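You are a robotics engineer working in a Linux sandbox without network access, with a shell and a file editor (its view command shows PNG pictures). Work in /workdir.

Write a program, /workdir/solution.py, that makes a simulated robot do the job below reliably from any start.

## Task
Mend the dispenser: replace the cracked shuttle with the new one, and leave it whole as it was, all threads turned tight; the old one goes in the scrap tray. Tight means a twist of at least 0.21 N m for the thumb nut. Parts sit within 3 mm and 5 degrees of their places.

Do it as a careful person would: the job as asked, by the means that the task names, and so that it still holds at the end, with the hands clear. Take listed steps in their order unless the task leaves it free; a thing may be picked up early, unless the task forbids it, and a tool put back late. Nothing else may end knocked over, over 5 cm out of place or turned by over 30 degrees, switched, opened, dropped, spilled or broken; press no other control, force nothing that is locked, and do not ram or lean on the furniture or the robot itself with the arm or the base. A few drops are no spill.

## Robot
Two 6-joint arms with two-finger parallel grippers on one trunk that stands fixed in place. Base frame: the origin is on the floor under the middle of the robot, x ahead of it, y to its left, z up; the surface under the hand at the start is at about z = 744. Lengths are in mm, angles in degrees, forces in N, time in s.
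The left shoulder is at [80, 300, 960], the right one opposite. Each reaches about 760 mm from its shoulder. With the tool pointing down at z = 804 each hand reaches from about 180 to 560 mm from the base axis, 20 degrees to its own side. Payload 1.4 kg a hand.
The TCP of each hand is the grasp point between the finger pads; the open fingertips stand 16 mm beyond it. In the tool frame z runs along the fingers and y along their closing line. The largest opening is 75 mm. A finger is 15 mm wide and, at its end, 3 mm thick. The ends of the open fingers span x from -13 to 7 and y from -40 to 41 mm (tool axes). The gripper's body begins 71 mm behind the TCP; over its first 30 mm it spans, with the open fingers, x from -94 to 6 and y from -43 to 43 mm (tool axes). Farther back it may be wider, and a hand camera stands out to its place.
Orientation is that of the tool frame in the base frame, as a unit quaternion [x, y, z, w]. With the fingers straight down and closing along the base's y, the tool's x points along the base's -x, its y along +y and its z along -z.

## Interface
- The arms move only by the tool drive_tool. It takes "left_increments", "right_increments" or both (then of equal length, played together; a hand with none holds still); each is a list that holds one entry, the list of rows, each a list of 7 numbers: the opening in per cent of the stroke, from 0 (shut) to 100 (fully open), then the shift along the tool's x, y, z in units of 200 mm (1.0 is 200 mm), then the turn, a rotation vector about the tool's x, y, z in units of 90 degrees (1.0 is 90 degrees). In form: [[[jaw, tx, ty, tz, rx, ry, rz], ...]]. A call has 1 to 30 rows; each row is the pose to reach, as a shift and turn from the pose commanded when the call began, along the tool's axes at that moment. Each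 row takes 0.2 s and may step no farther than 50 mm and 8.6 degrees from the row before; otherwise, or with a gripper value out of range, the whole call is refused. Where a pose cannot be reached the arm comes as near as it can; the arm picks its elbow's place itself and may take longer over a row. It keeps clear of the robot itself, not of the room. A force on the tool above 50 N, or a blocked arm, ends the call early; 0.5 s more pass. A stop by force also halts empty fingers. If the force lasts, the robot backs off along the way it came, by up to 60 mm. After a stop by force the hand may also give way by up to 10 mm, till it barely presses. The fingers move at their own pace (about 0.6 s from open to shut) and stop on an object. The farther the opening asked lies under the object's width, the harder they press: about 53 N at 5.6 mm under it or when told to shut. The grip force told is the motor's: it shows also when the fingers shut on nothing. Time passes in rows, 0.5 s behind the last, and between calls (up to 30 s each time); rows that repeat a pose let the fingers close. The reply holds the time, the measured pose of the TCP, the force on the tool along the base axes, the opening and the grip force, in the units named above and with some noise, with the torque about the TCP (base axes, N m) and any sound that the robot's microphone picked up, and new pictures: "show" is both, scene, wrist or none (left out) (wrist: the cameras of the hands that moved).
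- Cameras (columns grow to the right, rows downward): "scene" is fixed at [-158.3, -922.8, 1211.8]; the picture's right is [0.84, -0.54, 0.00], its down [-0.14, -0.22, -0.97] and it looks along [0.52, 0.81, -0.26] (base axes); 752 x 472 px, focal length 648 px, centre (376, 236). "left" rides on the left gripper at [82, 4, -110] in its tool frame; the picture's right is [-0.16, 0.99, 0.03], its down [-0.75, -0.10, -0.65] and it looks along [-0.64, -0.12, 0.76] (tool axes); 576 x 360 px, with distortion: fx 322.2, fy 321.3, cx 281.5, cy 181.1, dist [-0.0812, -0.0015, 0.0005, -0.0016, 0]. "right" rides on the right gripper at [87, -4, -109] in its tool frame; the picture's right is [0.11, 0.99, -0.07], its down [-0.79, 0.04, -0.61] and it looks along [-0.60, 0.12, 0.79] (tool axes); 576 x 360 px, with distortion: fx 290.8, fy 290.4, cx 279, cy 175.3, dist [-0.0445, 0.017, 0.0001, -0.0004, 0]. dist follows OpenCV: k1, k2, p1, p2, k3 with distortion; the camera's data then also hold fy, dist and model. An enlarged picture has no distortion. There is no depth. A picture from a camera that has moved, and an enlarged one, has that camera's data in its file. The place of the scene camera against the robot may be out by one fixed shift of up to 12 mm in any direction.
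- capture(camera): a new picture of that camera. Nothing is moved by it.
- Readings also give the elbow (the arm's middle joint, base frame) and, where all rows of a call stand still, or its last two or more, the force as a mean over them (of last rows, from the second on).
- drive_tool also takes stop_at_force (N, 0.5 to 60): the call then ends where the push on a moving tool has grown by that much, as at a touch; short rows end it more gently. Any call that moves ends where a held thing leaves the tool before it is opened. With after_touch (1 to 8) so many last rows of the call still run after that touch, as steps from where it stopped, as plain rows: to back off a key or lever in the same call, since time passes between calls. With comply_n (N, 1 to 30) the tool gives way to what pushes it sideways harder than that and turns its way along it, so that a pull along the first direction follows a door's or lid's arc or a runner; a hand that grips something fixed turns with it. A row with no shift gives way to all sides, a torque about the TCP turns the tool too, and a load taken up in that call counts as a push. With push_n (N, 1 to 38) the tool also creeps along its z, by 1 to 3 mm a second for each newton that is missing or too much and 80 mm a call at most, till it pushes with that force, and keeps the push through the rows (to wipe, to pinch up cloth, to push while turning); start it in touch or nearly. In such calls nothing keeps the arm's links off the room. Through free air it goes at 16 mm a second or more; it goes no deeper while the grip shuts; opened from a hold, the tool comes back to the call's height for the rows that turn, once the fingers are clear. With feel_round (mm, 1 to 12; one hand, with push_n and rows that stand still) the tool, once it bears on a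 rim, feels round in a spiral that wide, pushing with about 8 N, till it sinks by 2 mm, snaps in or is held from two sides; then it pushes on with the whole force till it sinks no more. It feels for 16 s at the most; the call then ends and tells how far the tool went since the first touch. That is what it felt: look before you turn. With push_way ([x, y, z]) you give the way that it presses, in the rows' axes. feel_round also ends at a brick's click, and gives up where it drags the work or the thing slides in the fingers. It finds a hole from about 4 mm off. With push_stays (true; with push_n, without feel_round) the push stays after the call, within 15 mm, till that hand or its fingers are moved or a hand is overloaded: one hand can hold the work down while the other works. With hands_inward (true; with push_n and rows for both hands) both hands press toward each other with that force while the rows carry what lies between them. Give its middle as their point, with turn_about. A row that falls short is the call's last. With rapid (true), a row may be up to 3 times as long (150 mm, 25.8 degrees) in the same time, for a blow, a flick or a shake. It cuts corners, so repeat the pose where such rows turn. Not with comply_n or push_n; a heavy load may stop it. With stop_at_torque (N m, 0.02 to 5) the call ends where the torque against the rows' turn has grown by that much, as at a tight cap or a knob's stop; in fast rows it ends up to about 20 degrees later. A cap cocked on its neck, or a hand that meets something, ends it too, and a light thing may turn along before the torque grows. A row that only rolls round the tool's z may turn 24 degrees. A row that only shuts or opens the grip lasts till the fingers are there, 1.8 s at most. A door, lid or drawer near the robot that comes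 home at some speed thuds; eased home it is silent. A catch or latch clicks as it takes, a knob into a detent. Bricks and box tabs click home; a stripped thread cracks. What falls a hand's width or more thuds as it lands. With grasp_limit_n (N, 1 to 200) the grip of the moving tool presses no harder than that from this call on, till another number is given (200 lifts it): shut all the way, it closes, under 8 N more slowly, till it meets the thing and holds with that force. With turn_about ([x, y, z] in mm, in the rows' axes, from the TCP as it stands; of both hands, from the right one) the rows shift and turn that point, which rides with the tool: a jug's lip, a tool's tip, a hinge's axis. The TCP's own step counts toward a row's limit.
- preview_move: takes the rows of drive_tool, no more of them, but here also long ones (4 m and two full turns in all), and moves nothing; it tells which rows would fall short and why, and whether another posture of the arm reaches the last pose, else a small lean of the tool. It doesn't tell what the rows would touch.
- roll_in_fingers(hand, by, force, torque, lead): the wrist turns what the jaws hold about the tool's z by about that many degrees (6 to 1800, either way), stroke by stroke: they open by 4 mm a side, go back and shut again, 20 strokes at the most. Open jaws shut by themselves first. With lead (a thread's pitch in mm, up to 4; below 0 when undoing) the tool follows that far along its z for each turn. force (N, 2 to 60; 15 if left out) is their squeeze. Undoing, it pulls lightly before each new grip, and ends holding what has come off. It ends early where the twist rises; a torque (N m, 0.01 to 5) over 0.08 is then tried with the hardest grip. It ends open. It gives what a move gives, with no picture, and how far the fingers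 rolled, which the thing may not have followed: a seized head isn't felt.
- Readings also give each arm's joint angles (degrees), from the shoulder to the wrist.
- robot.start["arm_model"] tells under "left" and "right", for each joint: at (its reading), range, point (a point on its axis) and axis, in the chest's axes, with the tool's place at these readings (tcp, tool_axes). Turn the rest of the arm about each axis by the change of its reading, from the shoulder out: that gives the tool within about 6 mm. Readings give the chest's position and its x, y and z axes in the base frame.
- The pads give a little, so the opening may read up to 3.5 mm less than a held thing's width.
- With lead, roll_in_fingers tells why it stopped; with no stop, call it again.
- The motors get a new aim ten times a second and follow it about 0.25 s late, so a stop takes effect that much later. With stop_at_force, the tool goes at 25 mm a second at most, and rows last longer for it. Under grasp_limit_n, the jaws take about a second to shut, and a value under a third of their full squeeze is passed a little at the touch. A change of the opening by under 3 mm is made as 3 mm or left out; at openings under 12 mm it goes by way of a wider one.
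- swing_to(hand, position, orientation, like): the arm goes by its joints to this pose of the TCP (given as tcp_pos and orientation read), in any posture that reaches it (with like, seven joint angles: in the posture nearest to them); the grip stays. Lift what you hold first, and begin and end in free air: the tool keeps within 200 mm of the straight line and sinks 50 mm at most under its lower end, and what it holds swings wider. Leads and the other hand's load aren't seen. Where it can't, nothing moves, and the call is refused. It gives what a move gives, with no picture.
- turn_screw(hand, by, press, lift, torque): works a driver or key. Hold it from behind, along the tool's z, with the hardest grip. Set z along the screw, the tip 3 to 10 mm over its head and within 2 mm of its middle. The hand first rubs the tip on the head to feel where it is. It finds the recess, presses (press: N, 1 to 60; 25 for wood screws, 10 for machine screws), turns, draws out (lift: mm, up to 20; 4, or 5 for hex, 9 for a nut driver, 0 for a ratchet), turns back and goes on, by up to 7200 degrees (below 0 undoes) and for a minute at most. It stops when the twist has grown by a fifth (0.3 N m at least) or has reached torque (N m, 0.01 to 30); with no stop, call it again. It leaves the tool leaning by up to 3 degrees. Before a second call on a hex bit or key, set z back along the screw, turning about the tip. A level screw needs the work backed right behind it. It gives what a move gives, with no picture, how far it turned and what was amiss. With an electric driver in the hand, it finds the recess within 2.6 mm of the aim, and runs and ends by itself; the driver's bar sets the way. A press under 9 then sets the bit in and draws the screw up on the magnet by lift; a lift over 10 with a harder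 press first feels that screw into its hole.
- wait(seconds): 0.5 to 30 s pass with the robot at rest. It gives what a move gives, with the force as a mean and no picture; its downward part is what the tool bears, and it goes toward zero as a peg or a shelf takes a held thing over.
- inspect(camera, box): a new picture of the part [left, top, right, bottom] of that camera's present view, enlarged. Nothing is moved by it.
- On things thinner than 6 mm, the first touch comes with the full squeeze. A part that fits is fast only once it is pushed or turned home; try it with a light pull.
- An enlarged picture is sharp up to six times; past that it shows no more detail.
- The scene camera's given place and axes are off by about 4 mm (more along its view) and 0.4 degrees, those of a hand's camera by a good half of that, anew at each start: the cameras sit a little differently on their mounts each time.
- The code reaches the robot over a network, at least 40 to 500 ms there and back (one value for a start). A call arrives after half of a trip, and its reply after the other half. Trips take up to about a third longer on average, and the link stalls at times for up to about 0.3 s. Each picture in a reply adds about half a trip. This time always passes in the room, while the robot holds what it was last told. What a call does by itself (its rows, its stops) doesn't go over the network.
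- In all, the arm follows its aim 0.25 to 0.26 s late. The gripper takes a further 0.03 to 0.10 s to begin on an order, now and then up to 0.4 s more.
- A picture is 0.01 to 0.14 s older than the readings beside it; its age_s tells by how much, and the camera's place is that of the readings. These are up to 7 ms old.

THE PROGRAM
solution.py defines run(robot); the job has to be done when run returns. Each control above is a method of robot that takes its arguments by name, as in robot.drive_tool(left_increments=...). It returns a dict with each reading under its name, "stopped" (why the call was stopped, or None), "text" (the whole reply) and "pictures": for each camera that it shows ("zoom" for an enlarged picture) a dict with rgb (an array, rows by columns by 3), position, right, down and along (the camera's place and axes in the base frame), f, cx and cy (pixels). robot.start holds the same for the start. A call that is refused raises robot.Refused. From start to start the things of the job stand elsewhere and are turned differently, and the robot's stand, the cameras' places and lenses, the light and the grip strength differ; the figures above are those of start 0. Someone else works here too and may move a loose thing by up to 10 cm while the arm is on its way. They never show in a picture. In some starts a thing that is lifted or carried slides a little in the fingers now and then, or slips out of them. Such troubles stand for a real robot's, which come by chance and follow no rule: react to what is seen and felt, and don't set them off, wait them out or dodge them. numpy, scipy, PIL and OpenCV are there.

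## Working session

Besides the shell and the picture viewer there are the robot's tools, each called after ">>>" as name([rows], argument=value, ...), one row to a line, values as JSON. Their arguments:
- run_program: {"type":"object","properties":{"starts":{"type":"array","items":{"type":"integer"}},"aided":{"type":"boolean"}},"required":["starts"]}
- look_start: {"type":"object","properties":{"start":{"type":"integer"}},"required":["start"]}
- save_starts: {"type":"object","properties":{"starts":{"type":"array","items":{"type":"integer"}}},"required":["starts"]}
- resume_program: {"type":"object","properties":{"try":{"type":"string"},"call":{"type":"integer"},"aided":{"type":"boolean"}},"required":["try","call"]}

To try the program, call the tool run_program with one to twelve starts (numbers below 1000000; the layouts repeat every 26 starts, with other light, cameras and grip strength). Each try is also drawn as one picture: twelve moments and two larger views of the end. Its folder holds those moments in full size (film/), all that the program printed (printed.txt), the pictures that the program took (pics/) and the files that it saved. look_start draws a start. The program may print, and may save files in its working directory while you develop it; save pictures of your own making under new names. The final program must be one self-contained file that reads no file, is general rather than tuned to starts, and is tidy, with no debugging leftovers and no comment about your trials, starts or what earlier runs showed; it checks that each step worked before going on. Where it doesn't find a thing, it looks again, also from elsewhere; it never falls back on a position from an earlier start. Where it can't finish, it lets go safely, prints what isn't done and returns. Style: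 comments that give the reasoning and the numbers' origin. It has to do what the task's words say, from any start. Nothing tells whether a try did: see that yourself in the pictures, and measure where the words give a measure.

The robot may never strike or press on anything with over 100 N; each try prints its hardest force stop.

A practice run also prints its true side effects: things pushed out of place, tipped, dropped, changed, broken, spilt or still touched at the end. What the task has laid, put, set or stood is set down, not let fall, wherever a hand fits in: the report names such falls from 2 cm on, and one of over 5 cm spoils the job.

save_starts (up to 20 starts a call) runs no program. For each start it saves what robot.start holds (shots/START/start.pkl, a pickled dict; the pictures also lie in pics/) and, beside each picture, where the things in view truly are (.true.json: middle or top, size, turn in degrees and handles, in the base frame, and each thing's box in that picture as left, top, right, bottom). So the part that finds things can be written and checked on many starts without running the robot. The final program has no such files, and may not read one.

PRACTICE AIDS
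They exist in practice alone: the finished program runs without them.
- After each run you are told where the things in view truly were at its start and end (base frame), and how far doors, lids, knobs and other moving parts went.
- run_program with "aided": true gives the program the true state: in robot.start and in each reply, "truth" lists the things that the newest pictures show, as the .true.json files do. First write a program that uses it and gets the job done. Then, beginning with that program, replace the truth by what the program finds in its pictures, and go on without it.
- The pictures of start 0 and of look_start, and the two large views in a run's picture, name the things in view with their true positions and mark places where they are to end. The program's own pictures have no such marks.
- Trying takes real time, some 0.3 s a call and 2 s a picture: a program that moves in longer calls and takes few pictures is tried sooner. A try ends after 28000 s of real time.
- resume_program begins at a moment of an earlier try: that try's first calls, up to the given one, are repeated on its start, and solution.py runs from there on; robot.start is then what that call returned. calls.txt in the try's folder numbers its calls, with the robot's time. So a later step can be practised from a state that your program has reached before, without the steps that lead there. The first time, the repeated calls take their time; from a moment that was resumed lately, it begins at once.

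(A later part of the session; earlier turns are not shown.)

```bash
cd /workdir && cat lib/d_arm.py lib/e_room.py
```

```text
# ---------------------------------------------------------------------------
# An arm with its hand and camera
# ---------------------------------------------------------------------------

STROKE = 75.
# A finger's outline as its own camera sees it (tool axes, y counted from the pad): up the outer
# edge, over the tip and down the pad's far edge.
FINGER = np.array([[6, 19.85, -42], [5.95, 7.45, -12.4], [5.85, 2.6, 15], [5, 0.15, 15.15],
                   [-5, 0, 14.8], [-17.15, 0, 1.3], [-34.6, 1.2, -17.9], [-53, 2.2, -39.9]])
# The same finger as convex blocks, each between two cross-sections (z, far x, thickness).
FINGER_SECTIONS = [(15.5, -5, 2.7), (-12.4, -30, 7.5), (-40, -54, 20), (-54, -97, 25), (-72, -97, 27)]
# A finger as balls (x, y from the pad, z, radius); likewise the gripper's body, its motor and the camera's stalk.
FINGER_BALLS = np.array([(x, r, z, r) for z, r, xs in [
    (14, 1.5, (4.5, -3.5)), (8, 2, (4, -9)), (1, 2.5, (3.5, -5, -14.5)), (-12, 3.7, (2, -12, -26)),
    (-26, 6.5, (-1, -18, -35)), (-42, 10, (-4, -25, -46)), (-60, 12, (-6, -30, -52, -72))] for x in xs]
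    + [(-91, 18, -58, 7)])
BODY_BALLS = np.array([(x, y, -86, 16) for x in (-9, -44, -79) for y in (-40, -13, 13, 40)]
                      + [(-44, 0, -125, 30), (-44, 0, -160, 32)] + [(x, 0, -128, 12) for x in (10, 35, 60)], float)
CAMERA_BALL = np.array([0., 0., -12., 18.])  # in the camera's own axes
# The corner of the fingertip that is lowest when the hand is tilted.
TIP = np.array([6., 0., 15.5])
PADS = np.array([0., 0., 8.])  # where they bear on what the fingertips hold
# Degrees that a joint yields for each N mm, from its lag against the torque reading (80 and 10 N m/rad).
SOFTNESS = np.degrees(1 / np.array([80e3, 80e3, 80e3, 10e3, 10e3, 10e3]))
# Friction holds a joint up to half a degree off its command. A tremor of twice that frees it.
TREMOR = np.array([0.9, 1., -1.4, 1., 1., 1.])
UP = np.array([0., 0., 1.])


def hand_at(point, heading, tilt):
    """The tool pose that has the fingertip's lowest corner at a point."""
    R = hand_axes(heading, tilt)
    return pose(R, np.asarray(point, float) - R @ TIP)


class Arm:
    """Moves a hand to true poses: the readings are corrected by joint offsets and by the last look."""

    def __init__(self, link, side):
        self.link, self.side = link, side
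        self.linkage = Linkage(link.start, side)
        self.offsets = np.zeros(6)    # true joint angles less read ones
        self.residue = np.zeros(6)    # what the last look showed beyond that
        self.trim = np.zeros(6)       # what is added to the joints' command against sag
        self.commanded = self.reading()
        self.opening = STROKE
        self.way_out = None           # the shift that brings the hand out from among things
        self.given_mount = inv(self.reading()) @ View(link.start["pictures"][side]).camera
        self.mount = self.given_mount

    def reading(self):
        state = self.link.state
        return pose(Rotation.from_quat(state[self.side + "_orientation"]).as_matrix(), state[self.side + "_tcp_pos"])

    def width(self):
        return self.link.state[self.side + "_gripper_width"]

    def angles(self):
        return self.linkage.angles(self.reading())

    def pose_at(self, q):
        return nudged(self.linkage.tool(q + self.offsets), self.residue)

    def angles_for(self, T):
        return self.linkage.angles(nudged(T, -self.residue)) - self.offsets

    def where(self):
        """The true pose of the tool."""
        return self.pose_at(self.angles())

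    def correct(self, true_pose):
        self.residue = offset(self.linkage.tool(self.angles() + self.offsets), true_pose)

    def slack(self, T):
        return self.linkage.slack(self.angles_for(T))

    def hand_blocks(self):
        """Convex blocks, in tool axes, that cover the fingers and the gripper's body."""
        half = self.width() / 2
        blocks = [np.array([[x, side * (half + y), z] for z, far, thick in pair for x in (6, far) for y in (0, thick)])
                  for side in (-1, 1) for pair in zip(FINGER_SECTIONS, FINGER_SECTIONS[1:])]
        wide = max(half + 27, 45)
        return blocks + [np.array(list(itertools.product((8, -94), (-wide, wide), (-68, -100))))]

    def balls(self, q, opening):
        """Middles and radii of balls that cover the arm in a posture, the fingers' first."""
        shoulder, elbow, wrist, hub, tool = self.linkage.frames(q + self.offsets)
        finger = FINGER_BALLS + [0, opening / 2, 0, 0]
        camera = np.r_[apply(self.mount, CAMERA_BALL[:3]), CAMERA_BALL[3]]
        hand = np.vstack([finger, finger * [1, -1, 1, 1], BODY_BALLS, camera])
        steps = np.linspace(0.2, 1, 6)[:, None]
        links = np.vstack([a[:3, 3] + steps * (b - a)[:3, 3] for a, b in ((shoulder, elbow), (elbow, wrist))]
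                          + [apply(hub, [[0, 0, 0], [-62, 0, 0]])])[2:]
        return np.vstack([apply(tool, hand[:, :3]), links]) + self.residue[:3], np.r_[hand[:, 3], [34] * len(links)]

    def play(self, postures, openings=None, **options):
        """Run through postures, one a row. Returns whether a stop that was asked for ended them."""
        openings = [self.opening] * len(postures) if openings is None else openings
        for first in range(0, len(postures), 30):
            poses = [self.linkage.tool(np.clip(q, *(self.linkage.limits + [1, -1]).T)) for q in postures[first:][:30]]
            steps = [inv(self.commanded) @ T for T in poses]
            rows = [np.r_[100 * opening / STROKE, step[:3, 3] / 200, rotvec(step) / 90].tolist()
                    for step, opening in zip(steps, openings[first:])]
            reply = self.link.call("drive_tool", **{self.side + "_increments": [rows]}, **(options or {"rapid": True}))
            self.commanded, self.opening = poses[-1], openings[first + len(rows) - 1]
            if reply["stopped"] or "short by" in reply["text"]:
                self.relax()
                if options:
                    return True
                raise Trouble(f"the {self.side} arm stopped: {reply['stopped'] or 'it fell short'}")
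        return False

    def relax(self):
        """Command the pose that is read. The arm stops pressing, and its command is known exactly again."""
        self.commanded = self.reading()
        with contextlib.suppress(Trouble):
            self.link.call("swing_to", hand=self.side, position=self.commanded[:3, 3].tolist(),
                           orientation=Rotation.from_matrix(self.commanded[:3, :3]).as_quat().tolist(),
                           like=list(self.link.state[self.side + "_joint angles"]))

    def levers(self, T, point):
        """How far a point that rides with the tool at T moves for a radian of each joint."""
        q, local = self.angles_for(T), apply(inv(T), point)
        return np.array([apply(self.pose_at(q + 0.01 * e), local) - point for e in np.eye(6)]) / math.radians(0.01)

    def pressing(self, T, force=None, point=None):
        """The command under which the soft joints come to rest at T while the tool presses with a force.

        Merely commanding a pose beyond would press sideways too, since the wrist yields much more one way.
        """
        q = self.angles_for(T)
        if self.linkage.slack(q) < -3:
            raise Trouble(f"the {self.side} arm can't reach {T[:3, 3].round()}")
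        if force is None:
            return q + self.trim
        return q + self.trim + SOFTNESS * (self.levers(T, T[:3, 3] if point is None else point) @ force)

    def line(self, q, step):
        """Postures along the tool's straight line from the present command, one for each row."""
        way = offset(self.commanded, self.linkage.tool(q))
        count = max(1, math.ceil(max(norm(way[:3]) / step, norm(way[3:]) / 10)))
        return [self.linkage.angles(nudged(self.commanded, way * k / count)) for k in range(1, count + 1)]

    def move(self, goal, step=15.):
        self.play(self.line(self.pressing(goal), step))

    def glide(self, goal, step=8., force=None, point=None, tremor=0.9):
        """Move with a tremor that fades at the end. Returns the shift that is still missing."""
        postures = self.line(self.pressing(goal, force, point), step)
        fading = np.arange(tremor, 0.35 * min(tremor, 1), -0.15 * min(tremor, 1))[1:]
        sizes = np.r_[[tremor] * len(postures), fading, 0]
        postures += postures[-1:] * (len(fading) + 1)
        self.play([q + TREMOR * size * (-1) ** (len(sizes) - k) for k, (q, size) in enumerate(zip(postures, sizes))])
        log('  glide miss', offset(self.where(), goal))  #DBG
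        return (goal - self.where())[:3, 3]

    def settle(self, goal, tolerance=1.5):
        """Glide to a pose in free air, and trim the command until the readings show it reached."""
        for tremor in (0.9, 0.9, 1.15, 1.3):
            if norm(self.glide(goal, 10., tremor=tremor)) < tolerance:
                return
            self.trim = np.clip(self.trim + 0.65 * (self.angles_for(goal) - self.angles()), -1.5, 1.5)
        if norm((goal - self.where())[:3, 3]) > tolerance + 4.5:
            raise Trouble(f"the {self.side} hand does not get to its aim")

    def grip(self, opening):
        self.opening = opening
        self.play([self.linkage.angles(self.commanded)])

    def release(self, opening):
        """Stop pressing first, or the hand would jump as the fingers open."""
        with contextlib.suppress(Trouble):
            self.play([self.angles()] * 2, [self.opening, opening])
        if self.width() < opening - 5:
            self.grip(opening)

    def leave(self):
        if self.way_out is not None:
            way, self.way_out = self.way_out, None
            self.move(shift(*way) @ self.where())

    def holds(self, width):
        """Whether the fingers are shut on something this wide. The pads give by up to 3.5 mm."""
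        return self.opening == 0 and width - 6 < self.width() < width + 2.5

    def twist(self, point):
        """Torque on the tool about the upright through a point (N m, anticlockwise from above)."""
        force, torque = (self.link.state[self.side + key] for key in ("_ft_force", "_ft_torque"))
        return torque[2] + np.cross(self.where()[:3, 3] - point, force)[2] / 1000

    def picture(self, around=None, span=None):
        """A picture of the hand's camera; enlarged to a height of `span` mm around a point if given."""
        camera = self.where() @ self.mount
        if around is None:
            view = View(self.link.call("capture", camera=self.side)["pictures"][self.side])
        else:
            whole = View(self.link.start["pictures"][self.side])
            whole.camera = camera
            size = np.array([whole.width, whole.height])
            part = np.clip(span * whole.focal[1] / norm(around - camera[:3, 3]) / whole.height, 1 / 6, 0.95)
            corner = np.clip(whole.project(around) - size * part / 2, 0, size * (1 - part))
            box = [int(v) for v in np.r_[corner, corner + size * part]]
            view = View(self.link.call("inspect", camera=self.side, box=box)["pictures"]["zoom"])
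        view.camera = camera
        for block in self.hand_blocks():
            view.paint(view.clear, apply(self.where(), block), 0)
        view.clear = cv2.erode(view.clear, np.ones((5, 5)))
        return view

    def learn_mount(self, shots):
        """Find where the camera truly sits on the hand, from the outline of the black fingers.

        shots: [(view, opening)]. The camera's given place is good to about 2 mm, its axes to 0.2 degrees.
        """
        counts = (18, 12, 3, 4, 8, 10, 10)
        edge = np.repeat(np.arange(7), counts)
        spans = np.diff(FINGER, axis=0)[edge]
        points = FINGER[edge] + np.concatenate([(np.arange(n) + 0.5) / n for n in counts])[:, None] * spans
        spans /= np.linalg.norm(spans, axis=1)[:, None]
        mirror, error, share = np.array([1, -1, 1]), np.zeros(3), 0.
        for reach in (16, 12, 9, 6, 4, 3, 2, 2):
            rates, misses = [], []
            for view, opening in shots:
                placed, view.camera = view.camera, shift(*error) @ self.given_mount
                both = points + [0, opening / 2, 0]
                both = np.vstack([both, both * mirror])
                pixels, normals = view.across(both, np.vstack([spans, -spans * mirror]))
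                steps, colours = view.profiles(pixels, normals, reach)
                grey = (colours.mean(2) / 16) ** 2
                # The finger's edge is the steepest rise out of the dark, going outward.
                rise = grey[:, 2:] - grey[:, :-2]
                place, height = peaks(steps[1:-1], rise * (cv2.erode(grey, np.ones((1, 9)))[:, 1:-1] < 85), 1)
                found = (height[:, 0] > 6) & (pixels > 3).all(1) & (pixels < [view.width - 4, view.height - 4]).all(1)
                rates.append(np.stack([((view.project(both - 0.1 * e) - pixels) * normals).sum(1)
                                       for e in np.eye(3)], 1)[found] * 10)
                misses.append(place[found, 0])
                view.camera = placed
            J, miss = np.vstack(rates), np.concatenate(misses)
            weight = 3 / reach ** 2 / (1 + (miss / (0.3 * reach)) ** 2) ** 2
            error += np.linalg.solve(J.T @ (J * weight[:, None]) + np.eye(3) / 4, J.T @ (weight * miss) - error / 4)
            share = (np.abs(miss) < 0.7).sum() / (2 * len(points) * len(shots))
        log('mount', self.side, error, share)  #DBG
        self.mount = shift(*error) @ self.given_mount
        return share > 0.5


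class Link:
    """The robot's controls, with the newest readings kept at hand."""

    def __init__(self, robot):
        self.robot, self.start, self.state = robot, robot.start, robot.start

    def call(self, control, **arguments):
        try:
            reply = getattr(self.robot, control)(**arguments)
        except self.robot.Refused as refusal:
            raise Trouble(f"{control} was refused: {refusal}") from refusal
        record(control, arguments, reply)  #DBG
        if "left_tcp_pos" in reply:
            self.state = reply
        return reply
# ---------------------------------------------------------------------------
# Keeping clear of things
# ---------------------------------------------------------------------------

# The robot's beam, with the mast and the two shoulders on it, as the scene camera shows them.
STAND = Body([Prism(rect(-140, 160, -440, 440), 795, 860), Prism(disc(40, -40), 860, 1600)]
             + [Prism(disc(52, 80, y), 860, 1020) for y in (-300, 300)])


class Room:
    """What an arm has to keep clear of: the things, the table, the stand, and the other arm unless it is alone."""

    def __init__(self, scene, arm, besides, alone):
        self.scene, self.arm, other = scene, arm, scene.other(arm)
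        self.other = None if alone else other.balls(other.angles(), other.width())
        things = [t for t in scene.things if t.known() and t not in besides]
        self.load = np.vstack([np.zeros((0, 3))] + [apply(t.local, t.body.dots) for t in things if t.carrier is arm])
        placed = [(STAND, np.eye(4))] + [t.placed() for t in things if t.carrier is not arm]
        blocks = [(inv(T), block) for body, T in placed for block in body.blocks()]
        self.into = np.array([T for T, _ in blocks])
        low, high = (np.array([end(block, 0) for _, block in blocks]) for end in (np.min, np.max))
        # A round block is a line with a radius, any other is a box.
        self.radius = np.array([(len(block) == 64) * np.ptp(block[:, 0]) / 2 for _, block in blocks])[:, None]
        self.middle, self.half = (high + low) / 2, (high - low) / 2 - self.radius * [1, 1, 0]

    def gaps(self, points, blocks=None):
        """Each point's distance from the nearest block, or from the nearest of the first so many."""
        local = points @ self.into[:, :3, :3].transpose(0, 2, 1) + (self.into[:, :3, 3] - self.middle)[:, None]
        out = np.abs(local) - self.half[:, None]
        flat = np.linalg.norm(np.maximum(out[..., :2], 0), axis=2) + np.minimum(out[..., :2].max(2), 0) - self.radius
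        inside = np.minimum(np.maximum(flat, out[..., 2]), 0)
        return (np.hypot(np.maximum(flat, 0), np.maximum(out[..., 2], 0)) + inside)[:blocks].min(0)

    def clearances(self, q, opening, working=False):
        """The smallest gap around the arm and its load, and what the robot's own guard leaves to spare.

        At work, fingers and load may come close to things.
        """
        points, radii = self.arm.balls(q, opening)
        if len(self.load):
            points = np.vstack([apply(self.arm.pose_at(q), self.load), points])
            radii = np.r_[np.zeros(len(self.load)), radii]
        gaps, heights = self.gaps(points) - radii, points[:, 2] - radii - self.scene.table
        if working:
            near = len(self.load) + 2 * len(FINGER_BALLS)
            gaps[:near] *= 2
            heights[:near] += 50
        if self.other:
            gaps = np.minimum(gaps, (cdist(points, self.other[0]) - self.other[1]).min(1) - radii)
        # The robot won't let a camera come near its beam, and it judges that by the readings alone.
        read = apply(self.arm.linkage.tool(q) @ self.arm.mount, [CAMERA_BALL[:3]])
        return np.array([min(gaps.min(), heights.min()), 2 * (self.gaps(read, 1)[0] - CAMERA_BALL[3] - 8)])

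    def merit(self, poses, opening):
        """How well the arm can work at all these poses: 1 or more with ease, 0 or less not at all."""
        merit = 1.5
        for q in map(self.arm.angles_for, poses):
            merit = min(merit, self.arm.linkage.slack(q) / 10)
            if merit <= 0:
                break
            merit = min(merit, self.clearances(q, opening, True).min() / 20)
        return merit

    def risk(self, postures):
        """A rough chance that a way goes wrong although it is free.

        What slips out of the fingers tumbles if it falls far, and is lost if it falls past the table's edge.
        What stands at the back of the table has not been measured, so the hand had better stay in front of it.
        """
        scene, tools = self.scene, np.array([self.arm.linkage.tool(q + self.arm.offsets) for q in postures])
        hand = np.minimum(*(on_map(scene.back_room, tools @ point) for point in ([0, 0, 0, 1], [-80, 0, -70, 1])))
        bad = 0.2 + 3 * np.clip(1 - hand / 50, 0, 1)
        if len(self.load):
            middles = tools @ np.r_[self.load.mean(0), 1]
            bad += (0.5 * np.clip((middles[:, 2] - scene.table - 60) / 150, 0, 1)
                    + np.clip(1 - on_map(scene.table_room, middles) / 40, 0, 1.5))
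        return 1e-4 * bad[1:] @ np.linalg.norm(np.diff(tools[:, :3] * [60, 60, 60, 1], axis=0), axis=(1, 2))

    def path(self, goal, opening):
        """Postures, one a row, by which the joints get from their present command to the goal's."""
        linkage, dice = self.arm.linkage, np.random.default_rng(0)
        first, last = ends = [linkage.angles(self.arm.commanded), self.arm.pressing(goal)]
        tools = [linkage.tool(q)[:3, 3] for q in ends]
        at_ends = np.array([self.clearances(q, opening) - 2 for q in ends])

        def between(stops, step, turn):
            postures = []
            for a, b in zip(stops, stops[1:]):
                poses = [linkage.tool(a + (b - a) * t) for t in np.linspace(0, 1, 5)]
                ways = np.array([offset(S, T) for S, T in zip(poses, poses[1:])]) / np.repeat([step, turn], 3)
                count = max(1, math.ceil(4 * np.linalg.norm(ways.reshape(-1, 3), axis=1).max()))
                postures += [a + (b - a) * k / count for k in range(1, count + 1)]
            return postures

        def detour(q, back, aside, up):
            moved = linkage.angles(shift(*about(2, q[0]) @ [-back, aside, up]) @ linkage.tool(q))
            return np.clip(moved, linkage.limits[:, 0] + [8, 8, 25, 8, 8, 8], linkage.limits[:, 1] - 8)

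        def routes():
            """Straight; then up and back at either end; then the best so far, bent at random."""
            yield ends
            for up, down, back in sorted(itertools.product((0, 40, 90, 160), (0, 40, 90, 160), (15, 70)), key=sum):
                yield [first, detour(first, back, 0, up), detour(last, back, 0, down), last]
            for _ in range(400 if len(self.load) else 120):
                size, line = dice.uniform(0.1, 1), between(best or ends, 30., 12.)
                places = np.sort(dice.uniform(0, 1, 3)) if best else (0, dice.uniform(), 0.999)
                way = dice.normal(0, 60 * size, 3) if best else dice.uniform([0, -40, 0], [80, 40, 160])
                yield [first] + [detour(line[int(t * len(line))] + size * dice.normal(0, [4, 2, 2, 10, 10, 10]), *way)
                                 for t in places] + [last]

        def tightness(q):
            """0 with all the room that is wanted, 1 or more with too little.

            The joints trail their command by up to some 15 mm, hence 25 mm; less will do only near a tight end.
            """
            far = cdist(tools, [linkage.tool(q)[:3, 3]])
            wanted, least = np.minimum((at_ends + far / 4).min(0), 25), np.minimum((at_ends + far / 10).min(0), 6) - 1
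            return max(((wanted - self.clearances(q, opening)) / (wanted - least)).max(), 0)

        best, best_cost = None, math.inf
        for stops in routes():
            postures, worst = between(stops, 15., 6.), 0.
            risk = self.risk([first] + postures)
            for q in dice.permutation(postures):
                worst = max(worst, tightness(q))
                if worst >= 1 or risk + 0.3 * worst ** 2 >= best_cost:
                    break
            else:
                best, best_cost = stops, risk + 0.3 * worst ** 2
                kept = worst, risk  #DBG
                if best_cost < 0.005 + 0.0004 * len(postures):  # little more than its length alone costs
                    break
        if best is None:
            raise Trouble(f"the {self.arm.side} arm has no free way")
        log('path', len(best), 1 - kept[0], at_ends.ravel(), 100 * kept[1], len(self.load))  #DBG
        return between(best, 30., 12.)
```

```bash
cd /workdir && cat lib/f_find.py lib/g_scene.py
```

```text
# ---------------------------------------------------------------------------
# Finding things anywhere in a picture
# ---------------------------------------------------------------------------

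# Hue, how far the cameras' colour casts may shift it, and least saturation.
RED, TEAL, STRAW, BRASS = (346, 28, 0.33), (175, 35, 0.5), (50, 18, 0.25), (42, 20, 0.45)
# A map of the table within the arms' reach: rows go along x, columns along y.
CELL = 2.
MAP = np.dstack(np.mgrid[200:900:CELL, -560:560:CELL])


def patches(view, mask, level):
    """The larger patches of a mask, as rectangles on a level within reach: (middle, direction, length, width)."""
    count, labels, stats, _ = cv2.connectedComponentsWithStats(cv2.dilate(mask.astype(np.uint8), np.ones((5, 5))))
    for label in sorted(range(1, count), key=lambda n: -stats[n, cv2.CC_STAT_AREA])[:12]:
        pixels = np.argwhere((labels == label) & mask)[:, ::-1]
        if len(pixels) > 30:
            points = view.on_level(pixels[::len(pixels) // 2000 + 1], level)
            middle, sides, angle = cv2.minAreaRect(points[:, :2].astype(np.float32))
            if (MAP[0, 0] < middle).all() and (middle < MAP[-1, -1]).all():
                yield np.array(middle), angle + 90 * (sides[0] < sides[1]), max(sides), min(sides)


def find(view, bodies, guesses, doubt, others, colour=None, reach=24):
    """The best fit from several rough guesses: its evidence, its pose, and its share of matching edges.

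    It has to keep about the guess's height. The first of the bodies has to be well in view, and to show
    the colour if one is given, be it at half its strength: a face looks pale from a low angle.
    """
    tinged = view.coloured((*colour[:2], colour[2] / 2)) if colour else view.clear
    ranked = []
    for T in guesses:
        step, match = slide(view, [(b, T @ P) for b, P in bodies], others, reach)
        ranked.append((match, T, step @ T))
    best = 0., None, 0.
    for _, guess, moved in sorted(ranked, key=lambda entry: -entry[0])[:8]:
        T, share = search([view], bodies, guess, doubt, others, reach=8, guess=moved)
        dots = apply(T @ bodies[0][1], bodies[0][0].dots)
        dots += 0.2 * (dots.mean(0) - dots)
        shown = view.sees(view.project(dots))
        for body, P in others:
            shown &= ~body.hides(apply(inv(P), view.camera[:3, 3]), apply(inv(P), dots), 0.)
        columns, rows = np.round(view.project(dots[shown])).astype(int).T
        weight = evidence([view], [(b, T @ P) for b, P in bodies], others)
        if (weight > best[0] and abs(T[2, 3] - guess[2, 3]) < 10 + 2 * doubt[2] and shown.mean() > 0.4
                and tinged[rows, columns].mean() > 0.3):
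            best = weight, T, share
    return best


def from_above(view, image, level):
    """An image of a view, laid out on the map as if all it shows were on one level."""
    pixels = view.project(np.dstack([MAP, np.full(MAP.shape[:2], level)]))
    return cv2.remap(image.astype(np.float32), pixels.astype(np.float32), None, cv2.INTER_LINEAR)


def on_map(chart, points):
    cells = np.clip(np.round((points[..., :2] - MAP[0, 0]) / CELL).astype(int), 0, np.array(MAP.shape[:2]) - 1)
    return chart[cells[..., 0], cells[..., 1]]


def find_tray(views, others, table):
    """The tray's rim is a thin bright rectangle of about 110 by 170 mm. Laid out on its level, all views agree on it.

    Returns its pose, its half width and half length, and how well its weakest sides match.
    """
    bright = seen = 0
    for view in views:
        shown = (view.clear > 0) & ~view.cover(others, 3) & ~view.coloured((0, 181, 0.55))
        known = cv2.erode(from_above(view, shown, table + TRAY_RIM), np.ones((5, 5)))
        grey = from_above(view, view.tone.mean(2), table + TRAY_RIM)
        bright += known * np.tanh((cv2.GaussianBlur(grey, (0, 0), 0.8) - cv2.GaussianBlur(grey, (0, 0), 1.6)) / 2)
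        seen += known
    # A hidden stretch counts as a faint line.
    field, best, side = (bright + 0.15 * (seen < 1)) / np.maximum(seen, 1), (None, None, 0.), 640
    for angle in range(0, 180, 2):
        warp = cv2.getRotationMatrix2D((MAP.shape[1] / 2, MAP.shape[0] / 2), angle, 1.)
        warp[:, 2] += (side - np.array(MAP.shape[1::-1])) / 2
        turned, pairs = cv2.warpAffine(field.astype(np.float32), warp, (side, side)), []
        for axis, run, halves in ((1, (1, 74), np.arange(23, 32)), (0, (46, 1), np.arange(36, 48))):
            # The 2 x 2 widening lets the sides lie an odd number of cells apart, too.
            lines = cv2.dilate(cv2.blur(turned, run), np.ones((2, 2)))
            pairs.append([cv2.min(np.roll(lines, half, axis), np.roll(lines, -half, axis)) for half in halves])
        long_sides, ends = (functools.reduce(cv2.max, pair) for pair in pairs)
        _, match, _, (column, row) = cv2.minMaxLoc((long_sides + ends + 2 * cv2.min(long_sides, ends)) / 4)
        if match > best[2]:
            y, x = cv2.invertAffineTransform(warp) @ [column - 0.5, row - 0.5, 1]
            halves = [least + np.argmax([p[row, column] for p in pair]) for pair, least in zip(pairs, (23, 36))]
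            best = upright(np.r_[MAP[0, 0] + CELL * np.array([x, y]), table], 90 - angle), CELL * np.array(halves), match
    return best


def fit_tray(views, T, halves, others, known):
    """Fit the tray's pose, and its three measures unless they are known. Each view may be off by a shift of its own.

    Returns the pose, the share of matching edges, and half width, half length and height.
    """
    # Unknowns: x, y, yaw, half width, half length, height, then the views' shifts.
    usual = np.r_[T[:2, 3], bearing(T[:3, 0]), 54, 84, TRAY_RIM, np.zeros(3 * len(views))]
    doubt = np.r_[10, 10, 5, 5, 8, 1.5, [1.5] * 3 * len(views)]
    if known is not None:
        usual[3:6], doubt[3:6], halves = known, 0.01, known[:2]
    x, share = np.r_[usual[:3], halves, usual[5:]], 0.
    for reach in (6, 5, 4, 3, 2, 1.5):
        terms = []
        for view, own in zip(views, np.eye(len(views))):
            P = upright(np.r_[x[:2], T[2, 3]] + own @ x[6:].reshape(-1, 3), x[2])
            points, rate, *edges = edge_terms(view, [(tray_body(*x[3:6]), P)], others, reach)
            terms.append((np.c_[rate[:, :2], np.radians(np.cross(points - P[:3, 3], rate))[:, 2],
                                rate @ P[:3, :3] * apply(inv(P), points) / x[3:6], np.kron(own, rate)], *edges))
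        step, share = toward_edges(terms, reach, np.diag(doubt ** -2.), x - usual)
        x += step
    return upright(np.r_[x[:2], T[2, 3]], x[2]), share, x[3:6]


def chart_table(views, bodies, table):
    """Two maps: how far each place lies inside the table's edge, and how far from what stands at the back."""
    things = np.ones(MAP.shape[:2], np.uint8)
    for body, T in bodies:
        corners = (apply(T, body.starts)[:, 1::-1] - MAP[0, 0, ::-1]) / CELL
        cv2.fillConvexPoly(things, cv2.convexHull(corners.astype(np.int32)), 0)
    apart = CELL * cv2.distanceTransform(things, cv2.DIST_L2, 3)
    votes = np.zeros(MAP.shape[:2])
    for view in views:
        shown = (view.clear > 0) & ~view.cover(bodies, 6) & (view.rgb.min(2) < 235)
        seen = (from_above(view, shown, table) > 0.99) & (apart > 12)
        near = seen & (apart < 40)
        if near.sum() > 1000:
            # Bare table has the tint of what lies around the things, and no edge parts it from there.
            tone = from_above(view, cv2.GaussianBlur(view.tone, (0, 0), 1.5), table) + 1
            tint = tone / tone.sum(2, keepdims=True)
            alike = np.linalg.norm(tint - np.median(tint[near], 0), axis=2) < 0.015
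            plain = from_above(view, np.linalg.norm(view.edges, axis=2), table) < 0.17
            count, labels = cv2.connectedComponents((seen & alike & plain).astype(np.uint8), connectivity=4)
            joined = np.bincount(labels[near], minlength=count) > 150
            votes += seen * np.where(joined[labels] & (labels > 0), 1, -1)
    bare = (votes > 0) | (apart <= 12)
    behind = (votes < 0) & (apart > 55) & (np.cumsum(bare, 0) * CELL > 50)
    standing = cv2.morphologyEx(behind.astype(np.uint8), cv2.MORPH_OPEN, np.ones((15, 15)))
    bare = cv2.morphologyEx(bare.astype(np.uint8), cv2.MORPH_CLOSE, np.ones((11, 11)))
    bare |= binary_fill_holes(bare) & (apart < 55)  # the things' shadows
    inside, outside, back = (CELL * cv2.distanceTransform(area, cv2.DIST_L2, 3)
                             for area in (np.pad(bare[1:-1, 1:-1], 1), 1 - bare, 1 - standing))
    return inside - outside, back
# ---------------------------------------------------------------------------
# What the robot believes, and how it keeps that true by looking
# ---------------------------------------------------------------------------

# A shape that lies on its thing finds 0.65 to 0.95 of its edges; a stray fit finds under 0.45.
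MATCH = 0.52


class Scene:
    def __init__(self, robot):
        self.link = Link(robot)
        self.arms = [Arm(self.link, side) for side in ("left", "right")]
        self.base = Thing("dispenser")
        self.hopper = Thing("hopper", self.base, np.eye(4))
        self.top = Thing("top plate", self.hopper, np.eye(4))
        self.nuts = [Thing("thumb nut", self.base, colour=BRASS) for _ in range(2)]
        self.old = Thing("cracked shuttle", self.base, colour=STRAW)
        self.new = Thing("new shuttle", colour=TEAL)
        self.tray = Thing("scrap tray")
        self.things = [self.base, self.hopper, self.top, *self.nuts, self.old, self.new, self.tray]
        self.table = 744.  # the robot's data give this to a centimetre; calibrate() measures it
        self.size = self.place = self.tray_measures = None
        self.table_room = self.back_room = np.full(MAP.shape[:2], 100.)  # until the table is charted
        self.resize(1.)

    def resize(self, size):
        self.size, parts = size, Parts(size)
        self.base.body, self.hopper.body, self.top.body = parts.base, parts.guide, parts.top
        self.hopper.width = PLATE_WIDTH * size
        for nut, x in zip(self.nuts, (-ROD_X, ROD_X)):
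            nut.body, nut.width, nut.local = parts.nut, NUT_WIDTH * size, shift(x * size, 0, NUT_SEAT * size)
        for shuttle in (self.old, self.new):
            shuttle.body, shuttle.width = parts.shuttle, SHUTTLE_WIDTH * size
        self.old.local = shift(z=CHANNEL_FLOOR * size)

    def at(self, x=0., y=0., z=0.):
        """The frame of a landmark on the dispenser."""
        return self.base.where() @ shift(x * self.size, y * self.size, z * self.size)

    def other(self, arm):
        return self.arms[arm is self.arms[0]]

    def placed(self, *besides):
        return [t.placed() for t in self.things if t.known() and t not in besides]

    def room(self, arm, *besides, alone=False):
        return Room(self, arm, besides, alone)

    # ---- going about ----

    def go(self, arm, goal, opening=None):
        """Travel through free air."""
        arm.leave()
        if norm((goal - arm.where())[:3, 3]) > 120:
            arm.residue, arm.trim = np.zeros(6), np.zeros(6)
        arm.opening = arm.opening if opening is None else opening
        arm.play(self.room(arm).path(goal, max(arm.opening, arm.width())))
        if norm((goal - arm.where())[:3, 3]) > 25:
            arm.relax()
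            raise Trouble(f"something holds the {arm.side} arm up")

    def stand_by(self, arm):
        """Fold the arm, out of the other one's way and with the fingers over anything on the table."""
        heading = math.copysign(25, arm.linkage.root[1])
        spot = arm.linkage.root + 210 * about(2, heading)[:, 0]
        goal = hand_at((*spot[:2], self.table + 270), heading, 10)
        if norm((goal - arm.where())[:3, 3]) > 30:
            self.go(arm, goal)

    def face(self, arm, point, turn, tilt, distance):
        """Look between the open fingertips at a place, from as nearly that side and distance as the arm can."""
        room, azimuth, eye = self.room(arm), bearing(point - arm.linkage.root), arm.mount[:3, 3]
        for part, farther, flatter in itertools.product((1, 0.75, 0.5, 0.25), (0, 50, 120), (0, 10, 20, 30)):
            R = hand_axes(azimuth + part * turn, tilt + flatter)
            goal = pose(R, point - R @ (eye + (TIP - eye) * (distance + farther) / norm(TIP - eye)))
            if (arm.slack(goal) > 6 and on_map(self.back_room, goal[:3, 3]) > 40
                    and room.clearances(arm.angles_for(goal), STROKE).min() > 28):
                self.go(arm, goal, STROKE)
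                return True
        return False

    # ---- looking ----

    def picture(self, arm, *enlarged):
        view, other = arm.picture(*enlarged), self.other(arm)
        keep_view(view)  #DBG
        points, radii = other.balls(other.angles(), other.width())
        for pixel, radius, depth in zip(view.project(points), radii, apply(inv(view.camera), points)[:, 2]):
            if depth > 2 * radius:
                cv2.circle(view.clear, pixel.astype(int).tolist(), int((radius + 3) * view.focal[0] / depth), 0, -1)
        return view

    def overviews(self, arms):
        """Pictures of the table from high up, one place after another. The fingers hide another part in each."""
        for (x, y, heading), opening in zip([(300, 230, -25), (300, 230, 5), (370, 130, -45), (330, 130, -5),
                                             (260, 330, -10), (300, 230, 35)], itertools.cycle((STROKE, 15))):
            for arm in arms:
                side = np.sign(arm.linkage.root[1])
                goals = [hand_at((x, side * y, self.table + 275), side * heading, tilt) for tilt in (5, 12, 20, 30)]
                self.go(arm, max(goals, key=lambda goal: min(arm.slack(goal), 3)), opening)
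                yield arm, self.picture(arm)

    def spot_dispenser(self, view):
        frame = self.base.local
        self.base.local = np.eye(4)
        bodies = [t.placed() for t in self.things if t.known() and isinstance(t.carrier, Thing) or t is self.base]
        self.base.local = frame
        guesses = [upright((*middle, self.table), direction + turn)
                   for middle, direction, length, width in patches(view, view.coloured(RED), self.table + NUT_SEAT)
                   if 60 < length < 200 and 20 < width < 110 for turn in range(0, 360, 15)]
        if frame is not None:
            # The camera may be rolled by some degrees, and nearer or farther than it is read.
            middle = apply(frame, 80 * UP)
            ray = middle - view.camera[:3, 3]
            guesses += [nudged(frame, np.r_[farther * ray, roll * ray / norm(ray)], middle)
                        for farther in (-0.05, 0, 0.05) for roll in (-6, -3, 0, 3, 6)]
        return find(view, bodies, guesses, (20, 20, 20, 4, 4, 10), [], reach=50)[1:]

    def crowded(self, thing, T):
        """Whether something else is in the way of a thing's lying flat on the table there."""
        dots = apply(T, thing.body.dots) * [1, 1, 0] + (self.table + 7) * UP
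        return bool(self.room(self.arms[0], thing, alone=True).gaps(dots).min() < 3)

    def spot(self, view, thing):
        """Where a view shows a loose nut or shuttle, as find() tells it."""
        mask = view.coloured(thing.colour)
        if thing in self.nuts:
            mask &= ~view.cover([t.placed() for t in (*self.nuts, self.old) if t is not thing and t.known()], 2)
            levels = self.table + self.size * np.array([0, 9.8, GUIDE_SEAT, 74.6, NUT_SEAT])  # all it can lie on
            guesses = [shift(*middle, z) for z in levels for middle, _, length, _ in patches(view, mask, z + 12)
                       if 15 < length < 60 and on_map(self.table_room, middle) > 0
                       and (z == self.table or norm(middle - self.base.where()[:2, 3]) < 100)]
            doubt = (8, 8, 2, 1, 1, 0.01)
        else:
            if thing is self.old:
                mask &= ~view.cover([t.placed() for t in (self.base, *self.nuts) if t.known()], 2)
            # A patch that a finger cuts short may be either end of the shuttle.
            places = [upright((*middle, self.table), direction + turn) @ shift(y=y)
                      for middle, direction, length, width in patches(view, mask, self.table + 15)
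                      if 60 < length < 240 and 15 < width < 110 and on_map(self.table_room, middle) > -25
                      for turn in (-90, 90) for y in (0, -20, 20)]
            # Where it can't lie flat, it rests on the dispenser's foot or the tray's rim with an end or as a whole.
            guesses = [T @ pose(about(0, pitch), z * UP) @ lying(thing.body, roll) for T in places
                       for z, pitch in [(0, 0)] + [(12, -11), (12, 11), (20, 0)] * self.crowded(thing, T)
                       for roll in (0, 90, 180, -90)]
            doubt = (15, 15, 4, 1.5, 1.5, 10)
        if thing.known() and thing.carrier is None:
            guesses.append(thing.where())
        return find(view, [(thing.body, np.eye(4))], guesses, doubt, self.placed(thing), thing.colour)

    def spot_tray(self, views):
        """A side may have been taken for the floor's edge beside it, so each is also tried farther in and out."""
        others = self.placed(self.tray)
        T, halves, match = find_tray(views, others, self.table)
        if match < 0.3:
            return None, 0., None
        best = fit_tray(views, T, halves, others, self.tray_measures)
        for axis, side, step in itertools.product(np.eye(2), (-1, 1), (-7, 7)):
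            T, halves = best[0] @ shift(*side * step * axis), best[2][:2] + step * axis
            best = max(best, fit_tray(views, T, halves, others, self.tray_measures), key=lambda found: found[1])
        log('tray', match, halves, best[1], best[2], best[0][:3, 3], bearing(best[0][:3, 0]))  #DBG
        return best

    def how_it_lies(self, views, shuttle, T):
        """A shuttle's two ends and four faces look much alike, so all views vote on which is where.

        The right lie leads by 30 to 60 points in a good view; what was believed before counts for 20.
        """
        body, others = shuttle.body, self.placed(shuttle)

        def votes(P):
            fits = [search([view], [(body, np.eye(4))], P, (5, 5, 3, 1, 1, 2), others, reach=12)[0] for view in views]
            points = [evidence([view], [(body, seen)], others) for view, seen in zip(views, fits)]
            believed = shuttle.known() and norm(offset(P, shuttle.where())[3:]) < 30
            return sum(points) + 20 * believed, fits[np.argmax(points)]

        place = T @ inv(lying(body, roll_of(T)))
        lies = [votes(P @ lying(body, roll)) for P in (place, place @ upright((0, 6.5 * self.size, 0), 180))
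                for roll in (0, 90, 180, -90)]
        log('votes', np.round([v for v, _ in lies]))  #DBG
        best = max(lies, key=lambda lie: lie[0])[1]
        return T if norm(offset(T, best)[3:]) < 30 else best

    def note(self, thing, views):
        """Take a loose thing's place from the views. Returns whether they show it well enough."""
        if thing is self.tray:
            T, share, measures = self.spot_tray(views)
        else:
            _, T, share = max((self.spot(view, thing) for view in views), key=lambda found: found[0])
        log('note', thing.name, share, T if T is None else (T[:3, 3], bearing(T[:3, 0])))  #DBG
        if share < MATCH + 0.08:
            thing.last_seen = T if share > MATCH - 0.1 else thing.last_seen
            return False
        if thing is self.tray:
            thing.body = tray_body(*measures)
        elif thing not in self.nuts:
            T = self.how_it_lies(views, thing, T)
        rest = lying(thing.body, roll_of(T))
        place = T @ inv(rest)
        leans = thing not in self.nuts and lean(place) > 5 and self.crowded(thing, T)
        thing.put(T if leans else upright(place[:3, 3], bearing(place[:3, 0])) @ rest)
        return True

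    def seek(self, thing, earlier=()):
        """Look for a thing: where it was last, then all over the table, then with the scene camera.

        Earlier views that still hold may be given to go with the new ones.
        """
        arms = [arm for arm in self.arms if not any(t.carrier is arm for t in self.things)]

        def from_close_by():
            if thing.known():
                thing.lose()
            if thing.last_seen is None:
                return False
            point, thing.last_seen = thing.last_seen[:3, 3] * [1, 1, 0.5] + self.table / 2 * UP, None
            for arm in sorted(arms, key=lambda a: norm(point - a.linkage.root)):
                self.stand_by(self.other(arm))
                views = [self.picture(arm) for turn in (-55, 0, 55) if self.face(arm, point, turn, 0, 340)]
                if views and self.note(thing, [*views, *earlier]):
                    return True
                self.stand_by(arm)
            return False

        def scene_view():
            yield None, View(self.link.call("capture", camera="scene")["pictures"]["scene"])

        if not from_close_by():
            for _, view in itertools.chain(self.overviews(arms), scene_view()):
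                self.note(thing, [view])
                if from_close_by():
                    return
            raise Trouble(f"the {thing.name} is nowhere to be seen")

    def look(self, arm, *enlarged):
        """Take a picture, and an enlarged one if asked, and correct the hand's pose by the dispenser in them."""
        views = [self.picture(arm)] + ([self.picture(arm, *enlarged)] if enlarged else [])
        fixed = [self.base] + [self.hopper, self.top] * (self.hopper.carrier is self.base)
        place, tool = self.base.where(), arm.where()
        bodies, others = [(t.body, inv(place) @ t.where()) for t in fixed], self.placed(*fixed)
        T, share = search(views[:1], bodies, place, (5, 5, 5, 1, 1, 2), others, tool[:3, 3])
        if share < MATCH + 0.08:
            T, share = max((T, share), self.spot_dispenser(views[0]), key=lambda found: found[1])
        if share < MATCH:
            overlay('lost', views[0], [(b, T @ P) for b, P in bodies]); log('look lost', share)  #DBG
            raise Trouble("the dispenser isn't seen where it was")
        if enlarged:
            T = fit(views, bodies, T, (1, 1, 1, 0.5, 0.5, 0.5), others, tool[:3, 3], (5, 3, 2))[0]
        # Small differences are the arm's; larger ones mean that the dispenser has moved.
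        arm.residue = np.zeros(6)
        seen = arm.where() @ inv(tool) @ T
        now = upright((*apply(seen, 100 * UP)[:2], place[2, 3]), bearing(seen[:3, 0]))
        moved = np.linalg.norm(offset(place, now).reshape(2, 3), axis=1)
        if (moved > [5, 2]).any() and self.other(arm).way_out is None:
            self.base.put(now)
        arm.correct(self.base.where() @ inv(T) @ tool)
        for view in views:
            view.camera = arm.where() @ arm.mount
        log('look', arm.side, share, 'res', arm.residue, 'moved', moved)  #DBG
        if (np.linalg.norm(offset(place, T).reshape(2, 3), axis=1) > [20, 10]).any():
            raise Trouble("the dispenser has moved")
        return views

    def refine(self, views, thing, doubt, pivot=None, least=MATCH - 0.1):
        """Fit a thing near where it is believed to be, going by the last view first. Returns whether it is there.

        A thing that may have swung about a pivot is tried at several angles about its most doubtful axis.
        """
        scale, place, found = views[-1].focal[0] / views[0].focal[0], thing.where(), []
        swing = np.r_[0, 0, 0, max(doubt[3:]) * place[:3, np.argmax(doubt[3:])]]
        for part in (0,) if pivot is None else (0, 0.8, -0.8, 1.6, -1.6):
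            T, share = search(views[::-1], [(thing.body, np.eye(4))], place, doubt, self.placed(thing), pivot,
                              1 + int(3 * min(doubt[:2]) * scale), math.sqrt(scale),
                              nudged(place, part * swing, pivot))
            found.append((evidence(views, [(thing.body, T)], self.placed(thing)) * (1 - 0.06 * abs(part)), share, T))
        _, share, T = max(found, key=lambda entry: entry[0])
        log('refine', thing.name, share, offset(np.eye(4), inv(place) @ T))  #DBG
        overlay(thing.name[:3], views[-1], [(thing.body, T)], self.placed(thing))  #DBG
        if share > least:
            thing.put(T, thing.carrier)
        return share > least

    # ---- the first look round ----

    def calibrate(self, sightings):
        """Fit the joints' offsets and the dispenser's place and size to sightings of it.

        A sighting is (arm, read angles, the dispenser's pose before the camera if it were of size 1).
        The offsets are a few degrees, the size within some percent, the table within a centimetre.
        """
        def misses(x):
            middle = shift(z=100)
            place, rows = upright(x[12:15], x[15]) @ middle, [x[:12] / 2.5, [(x[14] - 744) / 10, (x[16] - 1) / 0.05]]
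            for arm, q, T in sightings:
                first = 6 * self.arms.index(arm)
                seen = arm.linkage.tool(q + x[first:first + 6]) @ arm.mount @ pose(T[:3, :3], x[16] * T[:3, 3])
                rows.append(offset(place, seen @ middle) / [1, 1, 1, 0.25, 0.25, 0.25] * 300 / norm(T[:3, 3]))
            return np.concatenate(rows)

        place = self.base.where()
        result = least_squares(misses, np.r_[np.zeros(12), place[:3, 3], bearing(place[:3, 0]), 1], x_scale="jac")
        for arm, offsets in zip(self.arms, result.x[:12].reshape(2, 6)):
            arm.offsets = offsets
        self.base.put(upright(result.x[12:15], result.x[15]))
        self.table = result.x[14]
        self.resize(result.x[16])
        log('calib', result.x[:16], round(result.x[16] * 1000), 'worst', np.abs(result.fun).max())  #DBG
        return np.abs(result.fun).max()

    def survey(self):
        """Find the dispenser, measure it and the arms against each other, and find the other things."""
        for arm in self.arms:
            arm.relax()
            T = arm.where()
            if T[2, 3] < self.table + 240:
                arm.move(pose(T[:3, :3] @ about(1, -12), (*T[:2, 3], self.table + 250)), 30)
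        self.base.local = self.new.local = self.tray.local = None
        overviews = ((arm, arm.angles(), arm.width(), view) for arm, view in self.overviews(self.arms))
        shots = list(itertools.islice(overviews, 4))
        for arm in self.arms:
            first = View(self.link.start["pictures"][arm.side]), self.link.start[arm.side + "_gripper_width"]
            arm.learn_mount([first] + [(view, width) for a, _, width, view in shots if a is arm])
        sightings = []

        def sight(arm, q, view):
            view.camera = arm.pose_at(q) @ arm.mount
            T, share = self.spot_dispenser(view)
            log('sight', arm.side, share)  #DBG
            if share > MATCH + 0.08:
                self.base.put(T)
                T = inv(view.camera) @ T
                sightings.append((arm, q, pose(T[:3, :3], T[:3, 3] / self.size)))
                if self.calibrate(sightings) > 8:
                    raise Trouble("the pictures disagree on where the dispenser stands")

        for arm, q, _, view in shots:
            sight(arm, q, view)
        while not sightings:
            shots.append(next(overviews, None))
            if shots[-1] is None:
                raise Trouble("the dispenser is nowhere to be seen")
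            sight(*shots[-1][:2], shots[-1][3])
        for arm in self.arms[::-1]:
            self.stand_by(self.other(arm))
            for turn, tilt, distance in ((0, 5, 400), (-50, 15, 300), (0, 35, 300), (50, 15, 300), (0, 5, 270)):
                if self.face(arm, self.at(z=95)[:3, 3], turn, tilt, distance):
                    shots.append((arm, arm.angles(), arm.width(), self.picture(arm)))
                    sight(arm, arm.angles(), shots[-1][3])
            if sum(a is arm for a, _, _ in sightings) < 3:
                raise Trouble(f"the {arm.side} camera doesn't show the dispenser well enough")
        views = [view for *_, view in shots]
        for arm, q, _, view in shots:
            view.camera = arm.pose_at(q) @ arm.mount
        self.kept = (sightings, [(a, q, w, View.__new__(View)) for a, q, w, v in shots]); [k[3].__dict__.update({a: b for a, b in v.__dict__.items() if a not in ('tone', 'edges')}) for k, v in zip(self.kept[1], views)]  #DBG
        if not self.note(self.new, views):
            self.seek(self.new)
        self.note(self.tray, views)
        self.seek(self.tray, views)
        self.tray_measures = self.tray.body.starts.max(0) - [1.5, 1.5, 0]
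        self.place = self.base.where()
        self.table_room, self.back_room = chart_table(views, self.placed(), self.table)
```

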